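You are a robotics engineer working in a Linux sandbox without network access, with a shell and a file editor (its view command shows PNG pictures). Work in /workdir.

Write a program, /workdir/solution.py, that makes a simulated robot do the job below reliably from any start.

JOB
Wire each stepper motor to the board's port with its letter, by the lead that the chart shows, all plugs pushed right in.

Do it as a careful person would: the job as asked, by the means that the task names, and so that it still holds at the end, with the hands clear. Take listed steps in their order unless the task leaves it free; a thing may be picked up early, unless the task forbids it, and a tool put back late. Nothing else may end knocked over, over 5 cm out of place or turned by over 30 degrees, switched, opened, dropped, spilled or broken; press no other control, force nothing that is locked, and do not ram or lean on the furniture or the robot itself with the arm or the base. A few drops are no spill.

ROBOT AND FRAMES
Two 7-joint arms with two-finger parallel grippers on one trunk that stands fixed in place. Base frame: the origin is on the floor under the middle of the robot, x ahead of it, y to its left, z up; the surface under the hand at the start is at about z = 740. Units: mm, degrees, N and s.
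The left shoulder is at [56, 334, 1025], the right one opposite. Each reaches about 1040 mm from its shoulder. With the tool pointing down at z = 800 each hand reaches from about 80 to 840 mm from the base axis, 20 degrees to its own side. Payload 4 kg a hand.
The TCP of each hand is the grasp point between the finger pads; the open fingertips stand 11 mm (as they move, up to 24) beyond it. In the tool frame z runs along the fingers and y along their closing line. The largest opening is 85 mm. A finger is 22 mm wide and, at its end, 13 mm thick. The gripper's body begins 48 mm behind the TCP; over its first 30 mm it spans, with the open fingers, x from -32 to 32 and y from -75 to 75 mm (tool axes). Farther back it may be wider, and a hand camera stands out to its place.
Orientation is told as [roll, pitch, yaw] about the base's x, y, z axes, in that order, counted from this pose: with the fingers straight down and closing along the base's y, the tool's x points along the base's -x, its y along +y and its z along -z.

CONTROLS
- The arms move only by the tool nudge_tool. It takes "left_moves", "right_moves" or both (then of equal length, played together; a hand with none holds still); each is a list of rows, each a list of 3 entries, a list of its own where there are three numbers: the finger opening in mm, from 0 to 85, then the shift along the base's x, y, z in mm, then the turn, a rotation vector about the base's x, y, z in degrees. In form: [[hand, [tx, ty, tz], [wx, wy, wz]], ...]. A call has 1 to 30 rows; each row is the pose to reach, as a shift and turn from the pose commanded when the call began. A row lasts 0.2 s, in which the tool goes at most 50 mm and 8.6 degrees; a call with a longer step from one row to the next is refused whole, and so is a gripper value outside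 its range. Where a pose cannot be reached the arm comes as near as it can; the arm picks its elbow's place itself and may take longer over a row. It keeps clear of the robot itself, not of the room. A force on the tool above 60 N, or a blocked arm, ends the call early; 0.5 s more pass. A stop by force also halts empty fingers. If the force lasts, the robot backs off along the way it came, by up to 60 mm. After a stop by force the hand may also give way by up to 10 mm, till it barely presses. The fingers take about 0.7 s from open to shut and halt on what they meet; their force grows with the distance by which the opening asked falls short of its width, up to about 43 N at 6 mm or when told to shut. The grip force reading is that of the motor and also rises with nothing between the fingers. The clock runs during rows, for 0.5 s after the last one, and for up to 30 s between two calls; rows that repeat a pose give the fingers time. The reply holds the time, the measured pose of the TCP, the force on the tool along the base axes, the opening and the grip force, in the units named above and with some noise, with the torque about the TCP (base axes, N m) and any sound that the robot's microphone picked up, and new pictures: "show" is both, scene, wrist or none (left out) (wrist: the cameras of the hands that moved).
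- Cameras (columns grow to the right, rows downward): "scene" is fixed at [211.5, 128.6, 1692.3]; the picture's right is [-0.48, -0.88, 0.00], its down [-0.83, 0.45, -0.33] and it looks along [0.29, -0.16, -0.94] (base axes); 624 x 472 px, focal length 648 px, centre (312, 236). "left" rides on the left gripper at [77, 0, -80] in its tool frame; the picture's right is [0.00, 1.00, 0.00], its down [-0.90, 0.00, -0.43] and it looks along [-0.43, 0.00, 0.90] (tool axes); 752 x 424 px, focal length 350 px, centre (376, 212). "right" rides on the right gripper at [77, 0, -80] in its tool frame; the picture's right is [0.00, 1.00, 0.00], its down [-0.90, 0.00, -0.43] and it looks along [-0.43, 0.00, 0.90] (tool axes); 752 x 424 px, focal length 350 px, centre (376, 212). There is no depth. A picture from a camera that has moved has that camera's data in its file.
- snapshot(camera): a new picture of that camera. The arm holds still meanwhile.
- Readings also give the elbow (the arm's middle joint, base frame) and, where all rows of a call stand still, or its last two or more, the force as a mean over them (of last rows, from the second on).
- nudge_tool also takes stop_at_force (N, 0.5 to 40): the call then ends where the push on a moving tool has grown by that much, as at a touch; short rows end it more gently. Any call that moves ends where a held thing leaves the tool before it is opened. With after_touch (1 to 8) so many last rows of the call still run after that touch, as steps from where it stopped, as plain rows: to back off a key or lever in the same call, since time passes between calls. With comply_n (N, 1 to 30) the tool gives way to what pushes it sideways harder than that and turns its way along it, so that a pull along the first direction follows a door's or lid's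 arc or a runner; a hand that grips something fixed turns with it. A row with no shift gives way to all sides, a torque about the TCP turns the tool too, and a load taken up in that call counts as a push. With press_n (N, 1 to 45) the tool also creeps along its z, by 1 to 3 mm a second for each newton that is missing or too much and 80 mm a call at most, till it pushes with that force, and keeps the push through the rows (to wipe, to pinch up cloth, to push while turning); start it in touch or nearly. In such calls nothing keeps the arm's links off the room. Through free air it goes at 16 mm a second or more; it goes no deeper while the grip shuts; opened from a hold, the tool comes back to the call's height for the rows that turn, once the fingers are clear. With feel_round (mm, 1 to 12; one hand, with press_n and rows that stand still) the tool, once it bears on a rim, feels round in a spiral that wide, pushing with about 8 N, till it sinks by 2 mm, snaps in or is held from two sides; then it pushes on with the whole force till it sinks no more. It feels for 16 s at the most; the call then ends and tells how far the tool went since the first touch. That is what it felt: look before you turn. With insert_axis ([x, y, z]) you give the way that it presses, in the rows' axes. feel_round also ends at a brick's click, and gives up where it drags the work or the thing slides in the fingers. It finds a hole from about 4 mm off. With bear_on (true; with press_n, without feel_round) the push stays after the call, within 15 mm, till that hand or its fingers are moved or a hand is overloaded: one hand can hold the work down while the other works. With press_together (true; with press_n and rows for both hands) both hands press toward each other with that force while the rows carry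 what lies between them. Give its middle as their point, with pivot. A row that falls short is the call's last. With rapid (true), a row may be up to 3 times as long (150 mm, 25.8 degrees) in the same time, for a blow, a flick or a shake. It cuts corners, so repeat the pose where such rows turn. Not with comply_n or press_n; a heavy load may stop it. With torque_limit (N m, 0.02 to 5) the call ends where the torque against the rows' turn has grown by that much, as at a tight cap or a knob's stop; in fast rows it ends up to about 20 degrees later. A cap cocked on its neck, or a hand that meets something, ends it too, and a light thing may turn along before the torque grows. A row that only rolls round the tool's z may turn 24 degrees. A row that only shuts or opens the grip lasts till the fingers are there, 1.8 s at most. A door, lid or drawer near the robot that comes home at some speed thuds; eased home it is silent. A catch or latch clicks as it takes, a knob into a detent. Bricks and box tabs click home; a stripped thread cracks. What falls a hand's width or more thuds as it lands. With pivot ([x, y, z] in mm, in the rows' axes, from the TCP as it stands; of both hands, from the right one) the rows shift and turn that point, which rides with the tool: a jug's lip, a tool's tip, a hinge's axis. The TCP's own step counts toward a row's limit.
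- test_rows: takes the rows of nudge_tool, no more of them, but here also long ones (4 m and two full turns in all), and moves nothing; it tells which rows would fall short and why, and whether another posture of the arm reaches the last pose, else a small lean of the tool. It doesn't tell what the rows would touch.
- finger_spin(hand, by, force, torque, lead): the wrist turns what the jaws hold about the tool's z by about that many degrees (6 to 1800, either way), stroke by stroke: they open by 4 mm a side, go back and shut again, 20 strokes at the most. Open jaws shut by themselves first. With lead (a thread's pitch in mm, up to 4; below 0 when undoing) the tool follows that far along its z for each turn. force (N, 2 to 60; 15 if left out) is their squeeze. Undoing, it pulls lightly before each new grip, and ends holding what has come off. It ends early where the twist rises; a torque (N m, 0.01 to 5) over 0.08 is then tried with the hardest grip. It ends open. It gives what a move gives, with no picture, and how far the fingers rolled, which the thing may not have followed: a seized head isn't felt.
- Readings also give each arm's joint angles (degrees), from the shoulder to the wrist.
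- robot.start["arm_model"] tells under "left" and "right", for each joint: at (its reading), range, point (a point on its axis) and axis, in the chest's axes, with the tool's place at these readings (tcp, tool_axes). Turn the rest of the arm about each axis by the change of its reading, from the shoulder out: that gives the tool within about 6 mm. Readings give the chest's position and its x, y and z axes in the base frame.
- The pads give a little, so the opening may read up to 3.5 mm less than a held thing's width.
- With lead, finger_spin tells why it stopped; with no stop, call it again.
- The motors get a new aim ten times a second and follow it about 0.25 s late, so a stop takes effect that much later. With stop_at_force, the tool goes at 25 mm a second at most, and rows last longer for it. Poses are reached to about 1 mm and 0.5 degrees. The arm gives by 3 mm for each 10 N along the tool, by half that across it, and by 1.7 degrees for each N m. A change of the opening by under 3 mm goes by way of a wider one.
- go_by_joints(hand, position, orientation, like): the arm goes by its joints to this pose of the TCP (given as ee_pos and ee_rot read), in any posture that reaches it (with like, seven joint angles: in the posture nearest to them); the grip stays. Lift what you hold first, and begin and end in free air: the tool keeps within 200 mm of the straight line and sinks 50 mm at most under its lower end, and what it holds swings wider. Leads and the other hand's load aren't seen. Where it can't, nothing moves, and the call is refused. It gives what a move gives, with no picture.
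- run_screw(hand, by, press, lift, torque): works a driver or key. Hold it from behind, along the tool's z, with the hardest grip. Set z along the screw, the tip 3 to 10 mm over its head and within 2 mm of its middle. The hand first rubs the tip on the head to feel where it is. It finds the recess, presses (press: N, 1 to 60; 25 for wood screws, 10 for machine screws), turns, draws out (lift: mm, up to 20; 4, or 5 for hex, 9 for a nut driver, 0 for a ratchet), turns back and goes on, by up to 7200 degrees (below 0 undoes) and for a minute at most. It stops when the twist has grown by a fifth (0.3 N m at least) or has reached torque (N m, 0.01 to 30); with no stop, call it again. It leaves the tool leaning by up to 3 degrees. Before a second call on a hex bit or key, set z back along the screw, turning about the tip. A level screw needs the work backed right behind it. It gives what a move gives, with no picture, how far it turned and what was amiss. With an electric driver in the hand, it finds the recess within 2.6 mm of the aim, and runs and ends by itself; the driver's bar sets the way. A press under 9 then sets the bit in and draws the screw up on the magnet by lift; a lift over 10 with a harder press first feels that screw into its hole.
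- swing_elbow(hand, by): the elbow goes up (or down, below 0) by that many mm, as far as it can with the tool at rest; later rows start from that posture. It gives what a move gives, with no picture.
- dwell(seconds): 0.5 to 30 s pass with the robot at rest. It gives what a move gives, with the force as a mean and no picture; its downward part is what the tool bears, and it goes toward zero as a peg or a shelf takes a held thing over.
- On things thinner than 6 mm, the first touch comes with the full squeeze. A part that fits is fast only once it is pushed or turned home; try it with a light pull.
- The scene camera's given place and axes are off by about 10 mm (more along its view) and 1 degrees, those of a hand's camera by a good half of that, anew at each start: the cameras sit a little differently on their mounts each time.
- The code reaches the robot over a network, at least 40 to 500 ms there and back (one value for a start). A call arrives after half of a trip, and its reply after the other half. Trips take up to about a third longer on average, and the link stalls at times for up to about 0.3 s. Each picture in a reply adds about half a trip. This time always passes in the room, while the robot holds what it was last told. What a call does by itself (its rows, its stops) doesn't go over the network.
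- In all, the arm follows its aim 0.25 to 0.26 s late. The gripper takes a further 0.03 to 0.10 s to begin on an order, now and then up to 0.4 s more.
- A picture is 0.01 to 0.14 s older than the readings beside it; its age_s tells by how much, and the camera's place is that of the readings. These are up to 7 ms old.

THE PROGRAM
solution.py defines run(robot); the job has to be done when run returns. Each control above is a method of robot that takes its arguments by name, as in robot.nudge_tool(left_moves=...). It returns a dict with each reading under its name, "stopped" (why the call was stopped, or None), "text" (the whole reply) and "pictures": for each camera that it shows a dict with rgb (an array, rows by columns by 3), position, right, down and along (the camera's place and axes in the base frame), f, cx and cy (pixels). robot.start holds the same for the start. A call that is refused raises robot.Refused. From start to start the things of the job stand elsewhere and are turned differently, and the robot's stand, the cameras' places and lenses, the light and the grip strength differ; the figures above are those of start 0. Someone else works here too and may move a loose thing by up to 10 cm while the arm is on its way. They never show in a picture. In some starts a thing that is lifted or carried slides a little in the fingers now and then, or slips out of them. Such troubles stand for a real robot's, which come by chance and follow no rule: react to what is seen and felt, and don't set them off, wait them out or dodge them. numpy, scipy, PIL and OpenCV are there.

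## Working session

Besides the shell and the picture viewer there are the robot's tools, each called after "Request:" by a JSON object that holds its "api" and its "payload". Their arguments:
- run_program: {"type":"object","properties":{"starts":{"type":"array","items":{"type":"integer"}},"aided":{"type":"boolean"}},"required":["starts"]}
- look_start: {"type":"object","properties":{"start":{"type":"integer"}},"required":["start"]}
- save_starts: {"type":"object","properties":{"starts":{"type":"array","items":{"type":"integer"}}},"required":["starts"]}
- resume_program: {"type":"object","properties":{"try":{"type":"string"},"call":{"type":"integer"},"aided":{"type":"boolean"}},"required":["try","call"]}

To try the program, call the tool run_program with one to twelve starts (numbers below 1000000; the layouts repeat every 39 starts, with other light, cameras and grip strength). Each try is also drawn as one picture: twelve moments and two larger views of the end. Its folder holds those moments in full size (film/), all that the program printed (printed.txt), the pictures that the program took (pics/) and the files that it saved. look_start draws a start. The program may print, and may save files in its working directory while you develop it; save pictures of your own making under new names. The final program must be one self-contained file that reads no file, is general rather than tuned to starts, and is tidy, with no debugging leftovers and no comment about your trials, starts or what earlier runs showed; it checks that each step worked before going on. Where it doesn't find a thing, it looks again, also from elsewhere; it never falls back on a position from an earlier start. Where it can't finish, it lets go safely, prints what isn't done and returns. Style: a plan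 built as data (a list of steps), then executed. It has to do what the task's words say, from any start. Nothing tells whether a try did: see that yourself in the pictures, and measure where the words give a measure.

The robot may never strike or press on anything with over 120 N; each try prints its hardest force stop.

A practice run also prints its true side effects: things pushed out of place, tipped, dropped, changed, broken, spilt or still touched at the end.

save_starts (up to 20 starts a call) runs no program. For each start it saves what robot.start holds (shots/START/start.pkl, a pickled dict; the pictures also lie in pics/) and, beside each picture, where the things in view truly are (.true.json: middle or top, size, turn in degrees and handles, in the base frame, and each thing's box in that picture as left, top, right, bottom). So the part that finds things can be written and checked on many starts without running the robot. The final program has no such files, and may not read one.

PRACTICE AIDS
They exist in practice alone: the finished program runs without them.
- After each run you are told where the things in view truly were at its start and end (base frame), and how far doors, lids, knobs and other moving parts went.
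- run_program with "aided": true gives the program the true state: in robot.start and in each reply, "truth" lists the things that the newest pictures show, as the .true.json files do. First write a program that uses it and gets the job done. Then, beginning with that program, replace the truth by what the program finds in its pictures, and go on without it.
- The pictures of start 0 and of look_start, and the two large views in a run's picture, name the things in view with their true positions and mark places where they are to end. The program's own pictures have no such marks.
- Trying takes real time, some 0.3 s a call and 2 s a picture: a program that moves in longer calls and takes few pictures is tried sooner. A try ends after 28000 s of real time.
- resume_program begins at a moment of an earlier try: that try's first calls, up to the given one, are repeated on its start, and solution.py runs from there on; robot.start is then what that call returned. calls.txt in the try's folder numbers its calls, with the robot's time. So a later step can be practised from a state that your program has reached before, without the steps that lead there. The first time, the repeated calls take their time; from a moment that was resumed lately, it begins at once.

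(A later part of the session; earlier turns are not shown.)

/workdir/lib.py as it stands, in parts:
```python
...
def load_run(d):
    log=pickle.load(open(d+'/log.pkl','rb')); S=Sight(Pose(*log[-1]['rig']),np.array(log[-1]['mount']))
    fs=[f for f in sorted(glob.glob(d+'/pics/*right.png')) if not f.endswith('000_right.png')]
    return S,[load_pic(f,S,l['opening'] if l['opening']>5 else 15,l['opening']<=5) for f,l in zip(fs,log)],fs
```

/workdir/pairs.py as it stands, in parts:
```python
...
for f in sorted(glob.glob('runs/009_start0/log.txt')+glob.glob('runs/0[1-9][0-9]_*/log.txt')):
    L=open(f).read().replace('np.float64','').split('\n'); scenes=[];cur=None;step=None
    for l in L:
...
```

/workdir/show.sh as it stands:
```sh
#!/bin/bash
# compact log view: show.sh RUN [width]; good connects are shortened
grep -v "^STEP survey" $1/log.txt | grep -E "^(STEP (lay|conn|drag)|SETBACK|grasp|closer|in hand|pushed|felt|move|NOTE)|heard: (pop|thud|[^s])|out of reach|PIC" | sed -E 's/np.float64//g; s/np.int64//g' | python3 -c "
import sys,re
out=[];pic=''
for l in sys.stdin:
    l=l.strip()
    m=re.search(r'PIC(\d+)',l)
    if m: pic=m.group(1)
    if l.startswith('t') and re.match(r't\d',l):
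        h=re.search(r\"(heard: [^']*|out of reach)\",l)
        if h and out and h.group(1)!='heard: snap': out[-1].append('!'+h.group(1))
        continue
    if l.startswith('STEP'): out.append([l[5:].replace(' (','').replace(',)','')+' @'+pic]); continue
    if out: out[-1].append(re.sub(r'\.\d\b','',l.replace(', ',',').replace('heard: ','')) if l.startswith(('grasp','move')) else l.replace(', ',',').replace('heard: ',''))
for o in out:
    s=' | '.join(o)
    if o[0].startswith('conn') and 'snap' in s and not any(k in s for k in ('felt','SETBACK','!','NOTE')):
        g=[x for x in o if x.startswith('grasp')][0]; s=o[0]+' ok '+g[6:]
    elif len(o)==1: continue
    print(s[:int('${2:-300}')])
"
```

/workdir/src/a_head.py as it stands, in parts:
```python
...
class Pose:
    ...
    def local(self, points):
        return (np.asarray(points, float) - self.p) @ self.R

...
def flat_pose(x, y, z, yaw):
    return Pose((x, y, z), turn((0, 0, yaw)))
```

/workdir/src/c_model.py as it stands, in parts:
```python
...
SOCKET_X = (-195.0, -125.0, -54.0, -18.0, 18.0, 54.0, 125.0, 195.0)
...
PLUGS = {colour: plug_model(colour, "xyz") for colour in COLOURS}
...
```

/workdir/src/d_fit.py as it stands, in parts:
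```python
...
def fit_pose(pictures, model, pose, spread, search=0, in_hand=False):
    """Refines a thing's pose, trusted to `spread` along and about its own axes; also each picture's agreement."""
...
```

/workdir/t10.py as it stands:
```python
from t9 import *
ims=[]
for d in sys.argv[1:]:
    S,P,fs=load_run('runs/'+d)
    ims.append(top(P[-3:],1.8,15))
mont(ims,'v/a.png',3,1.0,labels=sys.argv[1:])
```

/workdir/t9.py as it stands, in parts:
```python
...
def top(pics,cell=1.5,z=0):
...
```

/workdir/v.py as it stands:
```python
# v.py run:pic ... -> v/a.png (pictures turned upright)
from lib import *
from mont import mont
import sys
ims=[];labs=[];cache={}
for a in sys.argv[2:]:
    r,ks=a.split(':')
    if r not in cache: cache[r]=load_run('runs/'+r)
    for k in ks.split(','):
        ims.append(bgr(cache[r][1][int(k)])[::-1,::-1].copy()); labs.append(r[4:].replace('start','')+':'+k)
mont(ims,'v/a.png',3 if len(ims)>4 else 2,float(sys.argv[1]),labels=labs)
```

View /workdir/v/a.png

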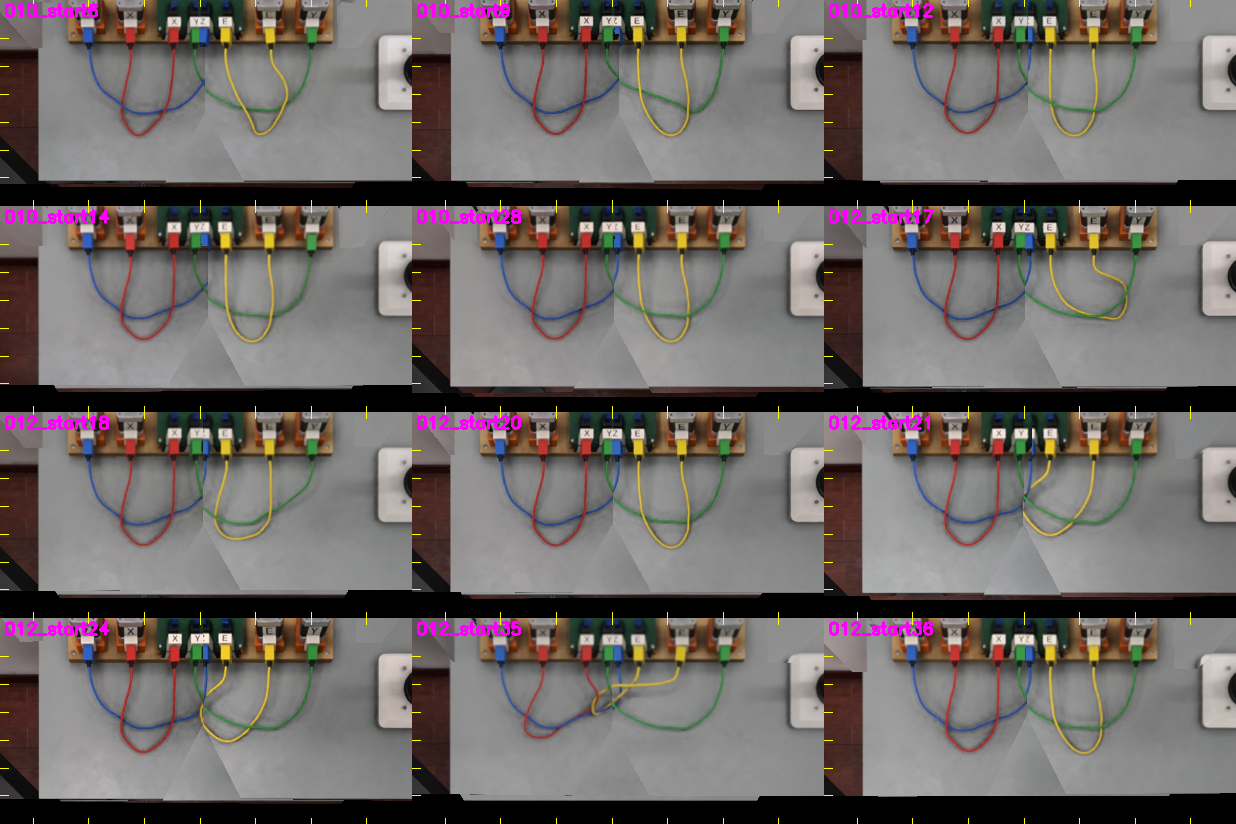

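```bash
cd /workdir && python3 pairs.py | sed 's/, /,/g'; echo; grep -E "seen red" runs/012_start24/log.txt | tail -6 | cut -c1-100; ./show.sh runs/012_start24 330 | grep -E "connect2"; grep -h "socket" runs/012_*/log.txt | sed -E 's/.*\(\[[^,]*, ([^,]*),.*/\1/' | awk '{c[int($1*2)/2]++} END{for(k in c) print k,c[k]}' | sort -n | tr '\n' ';'
```

```text
5 [-256,-134] [104,-174] [254,-173] r 278 o 46 || 6 [-162,-246] [154,-68] [198,-28] r 201 o 3 || 6 [-145,-156] [163,-16] [161,-13] r 168 o 1 || 6 [-168,-142] [177,-214] [246,-237] r 303 o 1 || 4 [-152,-57] [181,-161] [284,-169] r 305 o 15 || 6 [-159,-9] [206,-32] [243,-17] r 247 o 2 || 1 [-149,-143] [206,-218] [248,-227] r 299 o 1 || 6 [-157,0] [206,-37] [241,-16] r 245 o 1 || 1 [-149,-143] [208,-218] [248,-227] r 299 o 1 || 1 [-122,-108] [210,-203] [262,-202] r 298 o 1 || 6 [-137,-181] [210,-72] [247,-54] r 247 o 5 || 6 [-140,-90] [217,-14] [243,-17] r 247 o 1 || 6 [-140,-62] [222,-120] [259,-114] r 265 o 1 || 1 [-126,-62] [229,-147] [262,-144] r 275 o 3 || 1 [-132,-85] [229,-35] [230,-35] r 231 o 1 || 1 [-130,-85] [235,-58] [250,-49] r 251 o 29 || 6 [-128,-38] [238,-27] [256,-19] r 259 o 1 || 1 [-123,-152] [242,-165] [263,-165] r 283 o 1 || 1 [-114,-166] [248,-229] [249,-232] r 303 o 3 || 6 [-115,-109] [250,-115] [269,-107] r 273 o 2 || 4 [-94,-36] [255,-65] [290,-55] r 290 o 1 || 7 [-104,-156] [259,-200] [253,-206] r 292 o 1 || 7 [-90,-114] [260,-217] [267,-208] r 305 o 1 || 1 [-94,-129] [270,-158] [276,-158] r 293 o 2 || 7 [-95,-214] [271,-195] [267,-197] r 300 o 1 || 1 [-87,-99] [276,-96] [292,-99] r 295 o 3 || 7 [-85,-203] [276,-140] [277,-137] r 288 o 1 || 6 [-86,-159] [278,-142] [282,-141] r 293 o 2 || 7 [-77,-135] [287,-143] [286,-143] r 298 o 1 || 1 [-78,-165] [288,-154] [283,-153] r 298 o 2 || 7 [-68,-162] [292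,-218] [259,-217] r 303 o 1 || 7 [-58,-77] [296,-155] [291,-153] r 305 o 4 || 0 [-61,-86] [297,-76] [291,-78] r 292 o 1 || 0 [-66,-74] [298,-46] [281,-53] r 281 o 2 || 7 [-28,-65] [301,-196] [279,-192] r 309 o 15 || 1 [-62,-192] [302,-154] [283,-156] r 299 o 1 || 7 [-64,-146] [302,-142] [298,-142] r 309 o 0 || 0 [-50,-86] [309,-31] [276,-50] r 276 o 2 || 7 [-34,-168] [314,-257] [246,-244] r 307 o 165 || 1 [-50,-146] [316,-151] [278,-158] r 294 o 2 || 2 [-358,-105] [321,-86] [15,-83] r 27 o 2 || 1 [-34,-182] [329,-225] [256,-221] r 303 o 3 || 6 [-34,-113] [331,-140] [282,-149] r 295 o 4 || 6 [-30,-114] [335,-102] [285,-118] r 291 o 1 || 7 [-28,-206] [339,-202] [265,-206] r 302 o 1 || 0 [-19,-96] [341,-31] [281,-63] r 281 o 1 || 7 [-13,-206] [352,-222] [257,-219] r 302 o 2 || 0 [-1,-51] [364,-69] [284,-89] r 286 o 1 || 7 [-1,-220] [365,-211] [262,-213] r 303 o 4 || 0 [19,-84] [374,-152] [269,-169] r 290 o 1 || 0 [8,-62] [374,-72] [286,-98] r 288 o 2 || 0 [12,-79] [377,-53] [284,-86] r 286 o 2 || 6 [24,-112] [383,-49] [286,-83] r 287 o 2 || 0 [29,-92] [383,-158] [270,-170] r 292 o 11 || 0 [26,-63] [390,-42] [290,-77] r 291 o 1 || 7 [28,-189] [394,-207] [262,-206] r 300 o 1 || 1 [50,-49] [400,-155] [287,-151] r 301 o 1 || 1 [44,-182] [408,-150] [277,-171] r 298 o 1 || 7 [46,-228] [411,-199] [260,-208] r 299 o 0 || 7 [46,-228] [411,-199] [264,-206] r 302 o 3 || 0 [80,-191] [414,-43] [281,-113] r 286 o 1 || 0 [78,-137] [431,-39] [292,-92] r 294 o 76 || 0 [73,-45] [438,-36] [289,-82] r 290 o 1 || 7 [83,-217] [450,-215] [255,-222] r 302 o 1 || 0 [101,-136] [456,-49] [271,-122] r 278 o 1 || 0 [112,-83] [478,-69] [287,-122] r 294 o 1 || 
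   seen red ([204.4, -225.0, 6.8], [0.6, -0.6, -6.5]) 1.77 
   seen red ([-159.0, -182.5, 6.8], [-1.5, 0.3, 177.7]) 1.76 
   seen red ([131.5, -220.7, 6.4], [1.3, -0.4, -15.8]) 1.78 
   seen red ([-124.7, -11.8, 39.9], [1.0, -2.9, 89.8]) 1.66 socket 1
   seen red ([-124.6, -12.4, 40.5], [1.3, -2.4, 89.9]) 1.66 socket 1
   seen red ([-54.2, -13.6, 38.4], [92.9, -3.1, 88.4]) 1.53 socket 2
connect2 @43 ok red [125,-219,26] y-15 l8 r0 24 0 0.17
-15.5 1;-14.5 1;-14 1;-13.5 3;-13 12;-12.5 7;-12 39;-11.5 158;-11 136;-10.5 72;-10 22;-9.5 7;-9 1;-8.5 1;
```

```bash
cd /workdir && awk '/STEP connect \(2,/{f=1} f' runs/012_start24/log.txt | sed 's/np.float64//g; s/ q \[[^]]*\]//' | cut -c1-330 | sed -n '7,32p' | grep -v "seen [gby]"; python3 v.py 0.8 012_start24:45,47,48
```

```text
      t311.0 [125.1, -218.5, 27.5] y-16.0 l8.0 r0.3 F [-0.0, 0.2, 0.0] o 15.1   
      t316.2 [-53.5, -41.3, 58.9] y90.1 l8.0 r-0.3 F [0.4, 0.7, -0.6] o 15.1 PIC45  
   truth [('r', [-53.5, -35.3, 38.0], 90)]
in hand ([-0.6, -0.0, -0.3], [0.4, -1.2, -0.0]) [0.87] [-3.1 -0.  22. ]
      t317.7 [-54.7, -33.9, 61.6] y90.1 l6.7 r-0.4 F [0.4, 0.1, -0.4] o 15.1   
      t318.8 [-53.2, -28.8, 61.1] y90.0 l6.6 r-0.4 F [0.4, 0.8, 0.5] o 15.1   
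lined up ([-53.0, -23.1, 39.7], [-0.0, 0.2, 90.0])
      t321.0 [-54.2, -20.1, 61.3] y90.3 l6.3 r-0.3 F [-0.8, 7.9, -4.7] o 15.1  stopped in row 7 (right hand): the force on the tool changed by as much as was asked; the commanded  ['heard: snap']
pushed ([-54.1, -14.6, 39.8], [0.1, 0.5, 90.3]) ['heard: snap']
      t323.0 [-54.1, -20.1, 61.3] y90.3 l6.3 r-0.3 F [-0.2, -0.1, 0.0] o 23.6   
      t324.4 [-52.7, -30.7, 112.8] y90.3 l7.0 r-0.6 F [0.1, -0.1, -0.6] o 23.6   
STEP survey ()
      t326.7 [-122.2, -133.0, 256.5] y89.7 l-3.2 r0.1 F [-0.2, -0.8, 0.6] o 85.2 PIC46  
      t329.2 [1.4, -186.0, 232.8] y90.1 l8.2 r-0.0 F [0.2, -0.7, -0.2] o 85.2 PIC47  
      t331.7 [130.1, -132.2, 253.7] y89.8 l-3.0 r0.3 F [0.3, 0.3, 0.4] o 85.2 PIC48  
   seen red ([-124.6, -12.4, 40.5], [1.3, -2.4, 89.9]) 1.66 socket 1
   seen red ([-54.2, -13.6, 38.4], [92.9, -3.1, 88.4]) 1.53 socket 2
   truth [('b', [-195.6, -12.0, 40.0], 90), ('b', [18.0, -11.9, 40.0], 90), ('g', [-18.1, -12.6, 40.0], 90), ('g', [194.7, -11.9, 40.0], 90), ('r', [-124.9, -12.0, 40.0], 90), ('r', [-54.2, -14.8, 40.0], 90), ('y', [53.3, -11.9, 40.0], 89), ('y', [124.7, -12.6, 39.0], 90)]
turns {} set() set()
STEP survey ()
```

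View /workdir/v/a.png

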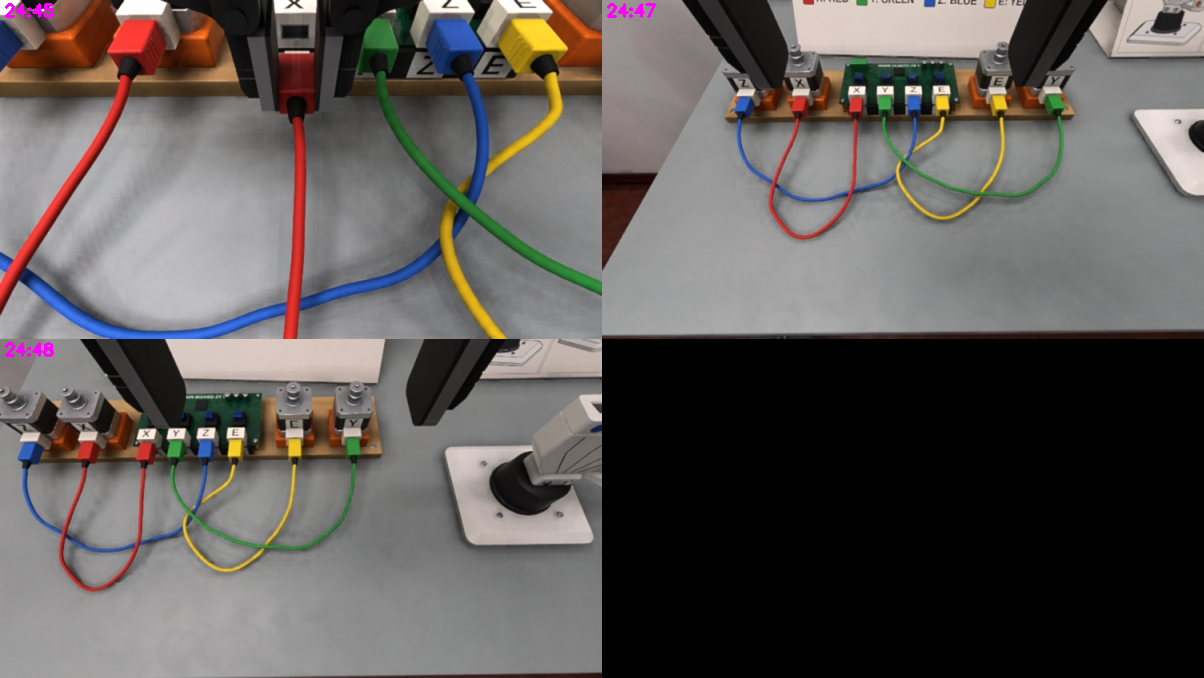

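```bash
cd /workdir && cat > t11.py <<'E'
import re,glob,sys,numpy as np
rows=[]
for f in sorted(glob.glob('runs/0[1-9][0-9]_*/log.txt')):
    if len(sys.argv)>1 and not re.search(sys.argv[1],f): continue
    L=open(f).read().replace('np.float64','').split('\n')
    for i,l in enumerate(L):
        if l.startswith('pushed'):
            p=eval(re.search(r'\(\[(.*?)\]',l).group(1)); F=eval(re.search(r'F (\[.*?\])',L[i-1]).group(1))
            t=next((x for x in L[i:i+40] if x.startswith('   truth') and x.count('(')>6),None)
            s=[eval(re.search(r'\(\[(.*?)\]',x).group(1)) for x in L[i:i+30] if x.startswith('   seen') and 'socket' in x]
            s=[q for q in s if abs(q[0]-p[0])<6]
            ty=[q[1][1] for q in eval(t[8:]) if abs(q[1][0]-p[0])<6 and abs(q[1][2]-40)<5] if t else []
            rows.append((ty[0] if ty else 0,p[1],s[0][1] if s else 0,F[1],'snap' in l,L[i+2].startswith('felt'),f[5:-8]))
for r in sorted(rows):
    if r[0]<-12.3 or not r[4] or r[1]<-13: print(r)
a=np.array([r[:4] for r in rows if r[4] and r[0]<0]); print(len(a),np.percentile(a,[0,5,50,95,100],axis=0).round(1).T)
E
python3 t11.py
```

```text
(-19.4, -7.7, -18.4, -1.7, False, False, '010_start18')
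(-14.8, -14.6, -13.6, 7.9, True, False, '012_start24')
(-14.5, -19.9, -12.1, -1.1, False, True, '012_start35')
(-13.3, -13.2, -11.4, -3.2, True, False, '012_start32')
(-13.2, -12.3, -11.5, -2.3, True, False, '012_start35')
(-13.2, -12.3, -10.7, -3.0, True, False, '012_start32')
(-13.1, -20.0, -11.5, -3.6, False, True, '012_start21')
(-13.1, -13.0, -12.1, -3.7, True, False, '012_start35')
(-13.1, -12.9, -10.7, -2.2, True, False, '012_start35')
(-13.1, -12.6, -10.5, -2.1, True, False, '012_start32')
(-13.1, -12.3, -11.6, -3.3, True, False, '012_start18')
(-13.1, -12.1, -11.0, -2.0, True, False, '012_start36')
(-13.0, -13.7, -11.3, -3.9, True, False, '012_start35')
(-13.0, -12.8, -11.6, -1.6, True, False, '010_start28')
(-13.0, -12.7, -11.7, -3.5, True, False, '010_start9')
(-13.0, -12.6, -12.0, -1.8, True, False, '010_start14')
(-13.0, -12.5, -11.5, -3.7, True, False, '012_start17')
(-13.0, -12.3, -10.8, -3.6, True, False, '012_start18')
(-13.0, -12.2, -10.9, -3.3, True, False, '012_start36')
(-13.0, -12.2, -10.9, -2.7, True, False, '012_start35')
(-13.0, -12.0, -11.6, -3.5, True, False, '012_start16')
(-13.0, -11.9, -11.7, -1.7, True, False, '012_start36')
(-13.0, -11.8, -9.6, -2.4, True, False, '010_start18')
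(-12.9, -12.9, -11.1, -2.9, True, False, '012_start35')
(-12.9, -12.8, -11.8, -3.9, True, False, '010_start9')
(-12.9, -12.8, -11.4, -3.0, True, False, '010_start14')
(-12.9, -12.3, -11.5, -1.3, True, False, '010_start14')
(-12.9, -12.1, -11.6, -4.4, True, False, '010_start9')
(-12.9, -12.0, -10.8, -1.1, True, False, '010_start14')
(-12.9, -11.7, -10.6, -3.0, True, False, '010_start9')
(-12.8, -19.9, -11.9, -0.3, False, True, '010_start9')
(-12.8, -19.3, -11.2, -2.7, False, True, '010_start6')
(-12.8, -12.9, -11.1, -1.6, True, False, '010_start28')
(-12.8, -12.7, -10.9, -2.4, True, False, '010_start9')
(-12.8, -12.3, -10.4, -3.4, True, False, '010_start28')
(-12.8, -12.2, -9.7, -4.5, True, False, '010_start6')
(-12.8, -12.1, -11.9, -0.3, True, False, '012_start16')
(-12.8, -11.9, -10.1, -2.1, True, False, '012_start6')
(-12.7, -12.7, -9.5, -2.1, True, False, '010_start28')
(-12.7, -12.4, -11.6, -2.1, True, False, '010_start6')
(-12.7, -12.4, -11.5, -3.1, True, False, '012_start32')
(-12.7, -12.2, -11.5, -1.2, True, False, '012_start16')
(-12.7, -12.1, -12.0, -4.0, True, False, '010_start9')
(-12.7, -11.9, -11.7, -1.6, True, False, '010_start6')
(-12.7, -11.7, -11.4, -2.8, True, False, '010_start28')
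(-12.7, -11.1, -11.3, 0.1, True, False, '012_start20')
(-12.6, -12.5, -11.0, -2.8, True, False, '010_start28')
(-12.6, -12.3, -11.6, -2.1, True, False, '010_start12')
(-12.6, -12.3, -10.9, -1.6, True, False, '010_start18')
(-12.6, -12.2, -11.6, -3.7, True, False, '010_start12')
(-12.6, -12.0, -11.6, -4.7, True, False, '010_start12')
(-12.6, -11.6, -11.4, -1.4, True, False, '012_start16')
(-12.6, -11.5, -10.9, -3.9, True, False, '010_start12')
(-12.6, -11.2, -10.8, -2.5, True, False, '012_start16')
(-12.6, -10.3, -10.8, 1.5, True, False, '012_start24')
(-12.6, -9.8, -10.8, 4.0, True, False, '012_start24')
(-12.6, -9.2, -10.6, 2.1, True, False, '012_start24')
(-12.5, -12.9, -11.0, -3.0, True, False, '012_start18')
(-12.5, -12.4, -11.6, -2.3, True, False, '010_start12')
(-12.5, -12.3, -11.0, -4.4, True, False, '010_start28')
(-12.5, -11.9, -12.3, -2.6, True, False, '010_start12')
(-12.5, -11.9, -12.1, -1.5, True, False, '012_start16')
(-12.5, -11.9, -11.3, -1.2, True, False, '012_start32')
(-12.5, -11.3, -10.8, -2.6, True, False, '010_start12')
(-12.4, -12.7, -11.4, -2.8, True, False, '012_start32')
(-12.4, -12.6, -14.0, -2.9, True, False, '012_start21')
(-12.4, -12.6, -11.0, -3.1, True, False, '010_start18')
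(-12.4, -12.5, -11.3, -2.3, True, False, '012_start18')
(-12.4, -12.5, -10.9, -2.8, True, False, '010_start18')
(-12.4, -12.4, -11.5, -1.8, True, False, '012_start21')
(-12.4, -12.4, -11.4, -2.0, True, False, '012_start36')
(-12.4, -12.4, -10.7, -3.1, True, False, '012_start21')
(-12.4, -12.3, -11.5, -1.4, True, False, '012_start36')
(-12.4, -11.9, -10.3, -2.7, True, False, '012_start36')
(-12.4, -11.8, -10.9, -2.8, True, False, '012_start21')
(-12.2, -13.4, -10.8, -3.0, True, False, '010_start28')
119 [[-14.8 -13.1 -12.4 -11.9 -11.4]
 [-14.6 -12.9 -12.2 -10.9  -9.2]
 [-14.  -12.2 -11.4 -10.1  -9.1]
 [ -4.7  -3.9  -2.5   0.1   7.9]]
```

```bash
cd /workdir && cat ed.py
cat > t12.py <<'E'
from lib import *
import sys
from multiprocessing import Pool
def one(d):
    S,P,fs=load_run(d); log=pickle.load(open(d+'/log.pkl','rb')); out=[]
    V=P[-3:]
    for t in log[-1]['truth']:
        if 'plug' not in t['name']: continue
        q=S.rig.local(t['centre']); c=t['name'].split()[0]
        if abs(q[2]-40)>4: continue
        k=int(np.argmin(abs(np.array(SOCKET_X)-q[0])))
        r=[]
        for sp in ((3,0.3,0.1,1,1,3),):
            for y0 in (-12,-15):
                pose,ag=fit_pose(V,PLUGS[c],flat_pose(SOCKET_X[k],y0,40,90),sp); r+=[pose.p[1],np.mean(ag)]
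        out.append([q[1]]+r)
    return out
with Pool(8) as p: R=np.array(sum(p.map(one,sorted(glob.glob('runs/012_*')+glob.glob('runs/010_*'))),[]))
e=R[:,1]-R[:,0]; print(len(R),np.percentile(e,[0,5,50,95,100]).round(2),np.percentile(R[:,1],[0,5,50,95,100]).round(2)); print(R[(R[:,0]<-13.2)|(R[:,1]<-13)].round(2))
E
nproc; python3 t12.py
```

```text
def sub(path, old, new):
    s=open(path).read()
    assert s.count(old)==1,(path,old,s.count(old))
    open(path,'w').write(s.replace(old,new))
def between(path, a, b, new):
    s=open(path).read(); i=s.index(a); j=s.index(b,i) if b else len(s)
    open(path,'w').write(s[:i]+new+s[j:])
2
121 [-0.53  0.11  1.39  2.45  4.38] [-14.49 -12.   -11.22 -10.32  -9.79]
[[-13.53 -11.78   0.15 -12.03   0.14]
 [-14.22  -9.84   0.41 -11.28   0.36]
 [-14.77 -14.49   0.64 -14.52   0.63]
 [-13.31 -11.23   0.62 -11.29   0.63]
 [-14.54 -11.5    0.56 -11.59   0.57]]
```

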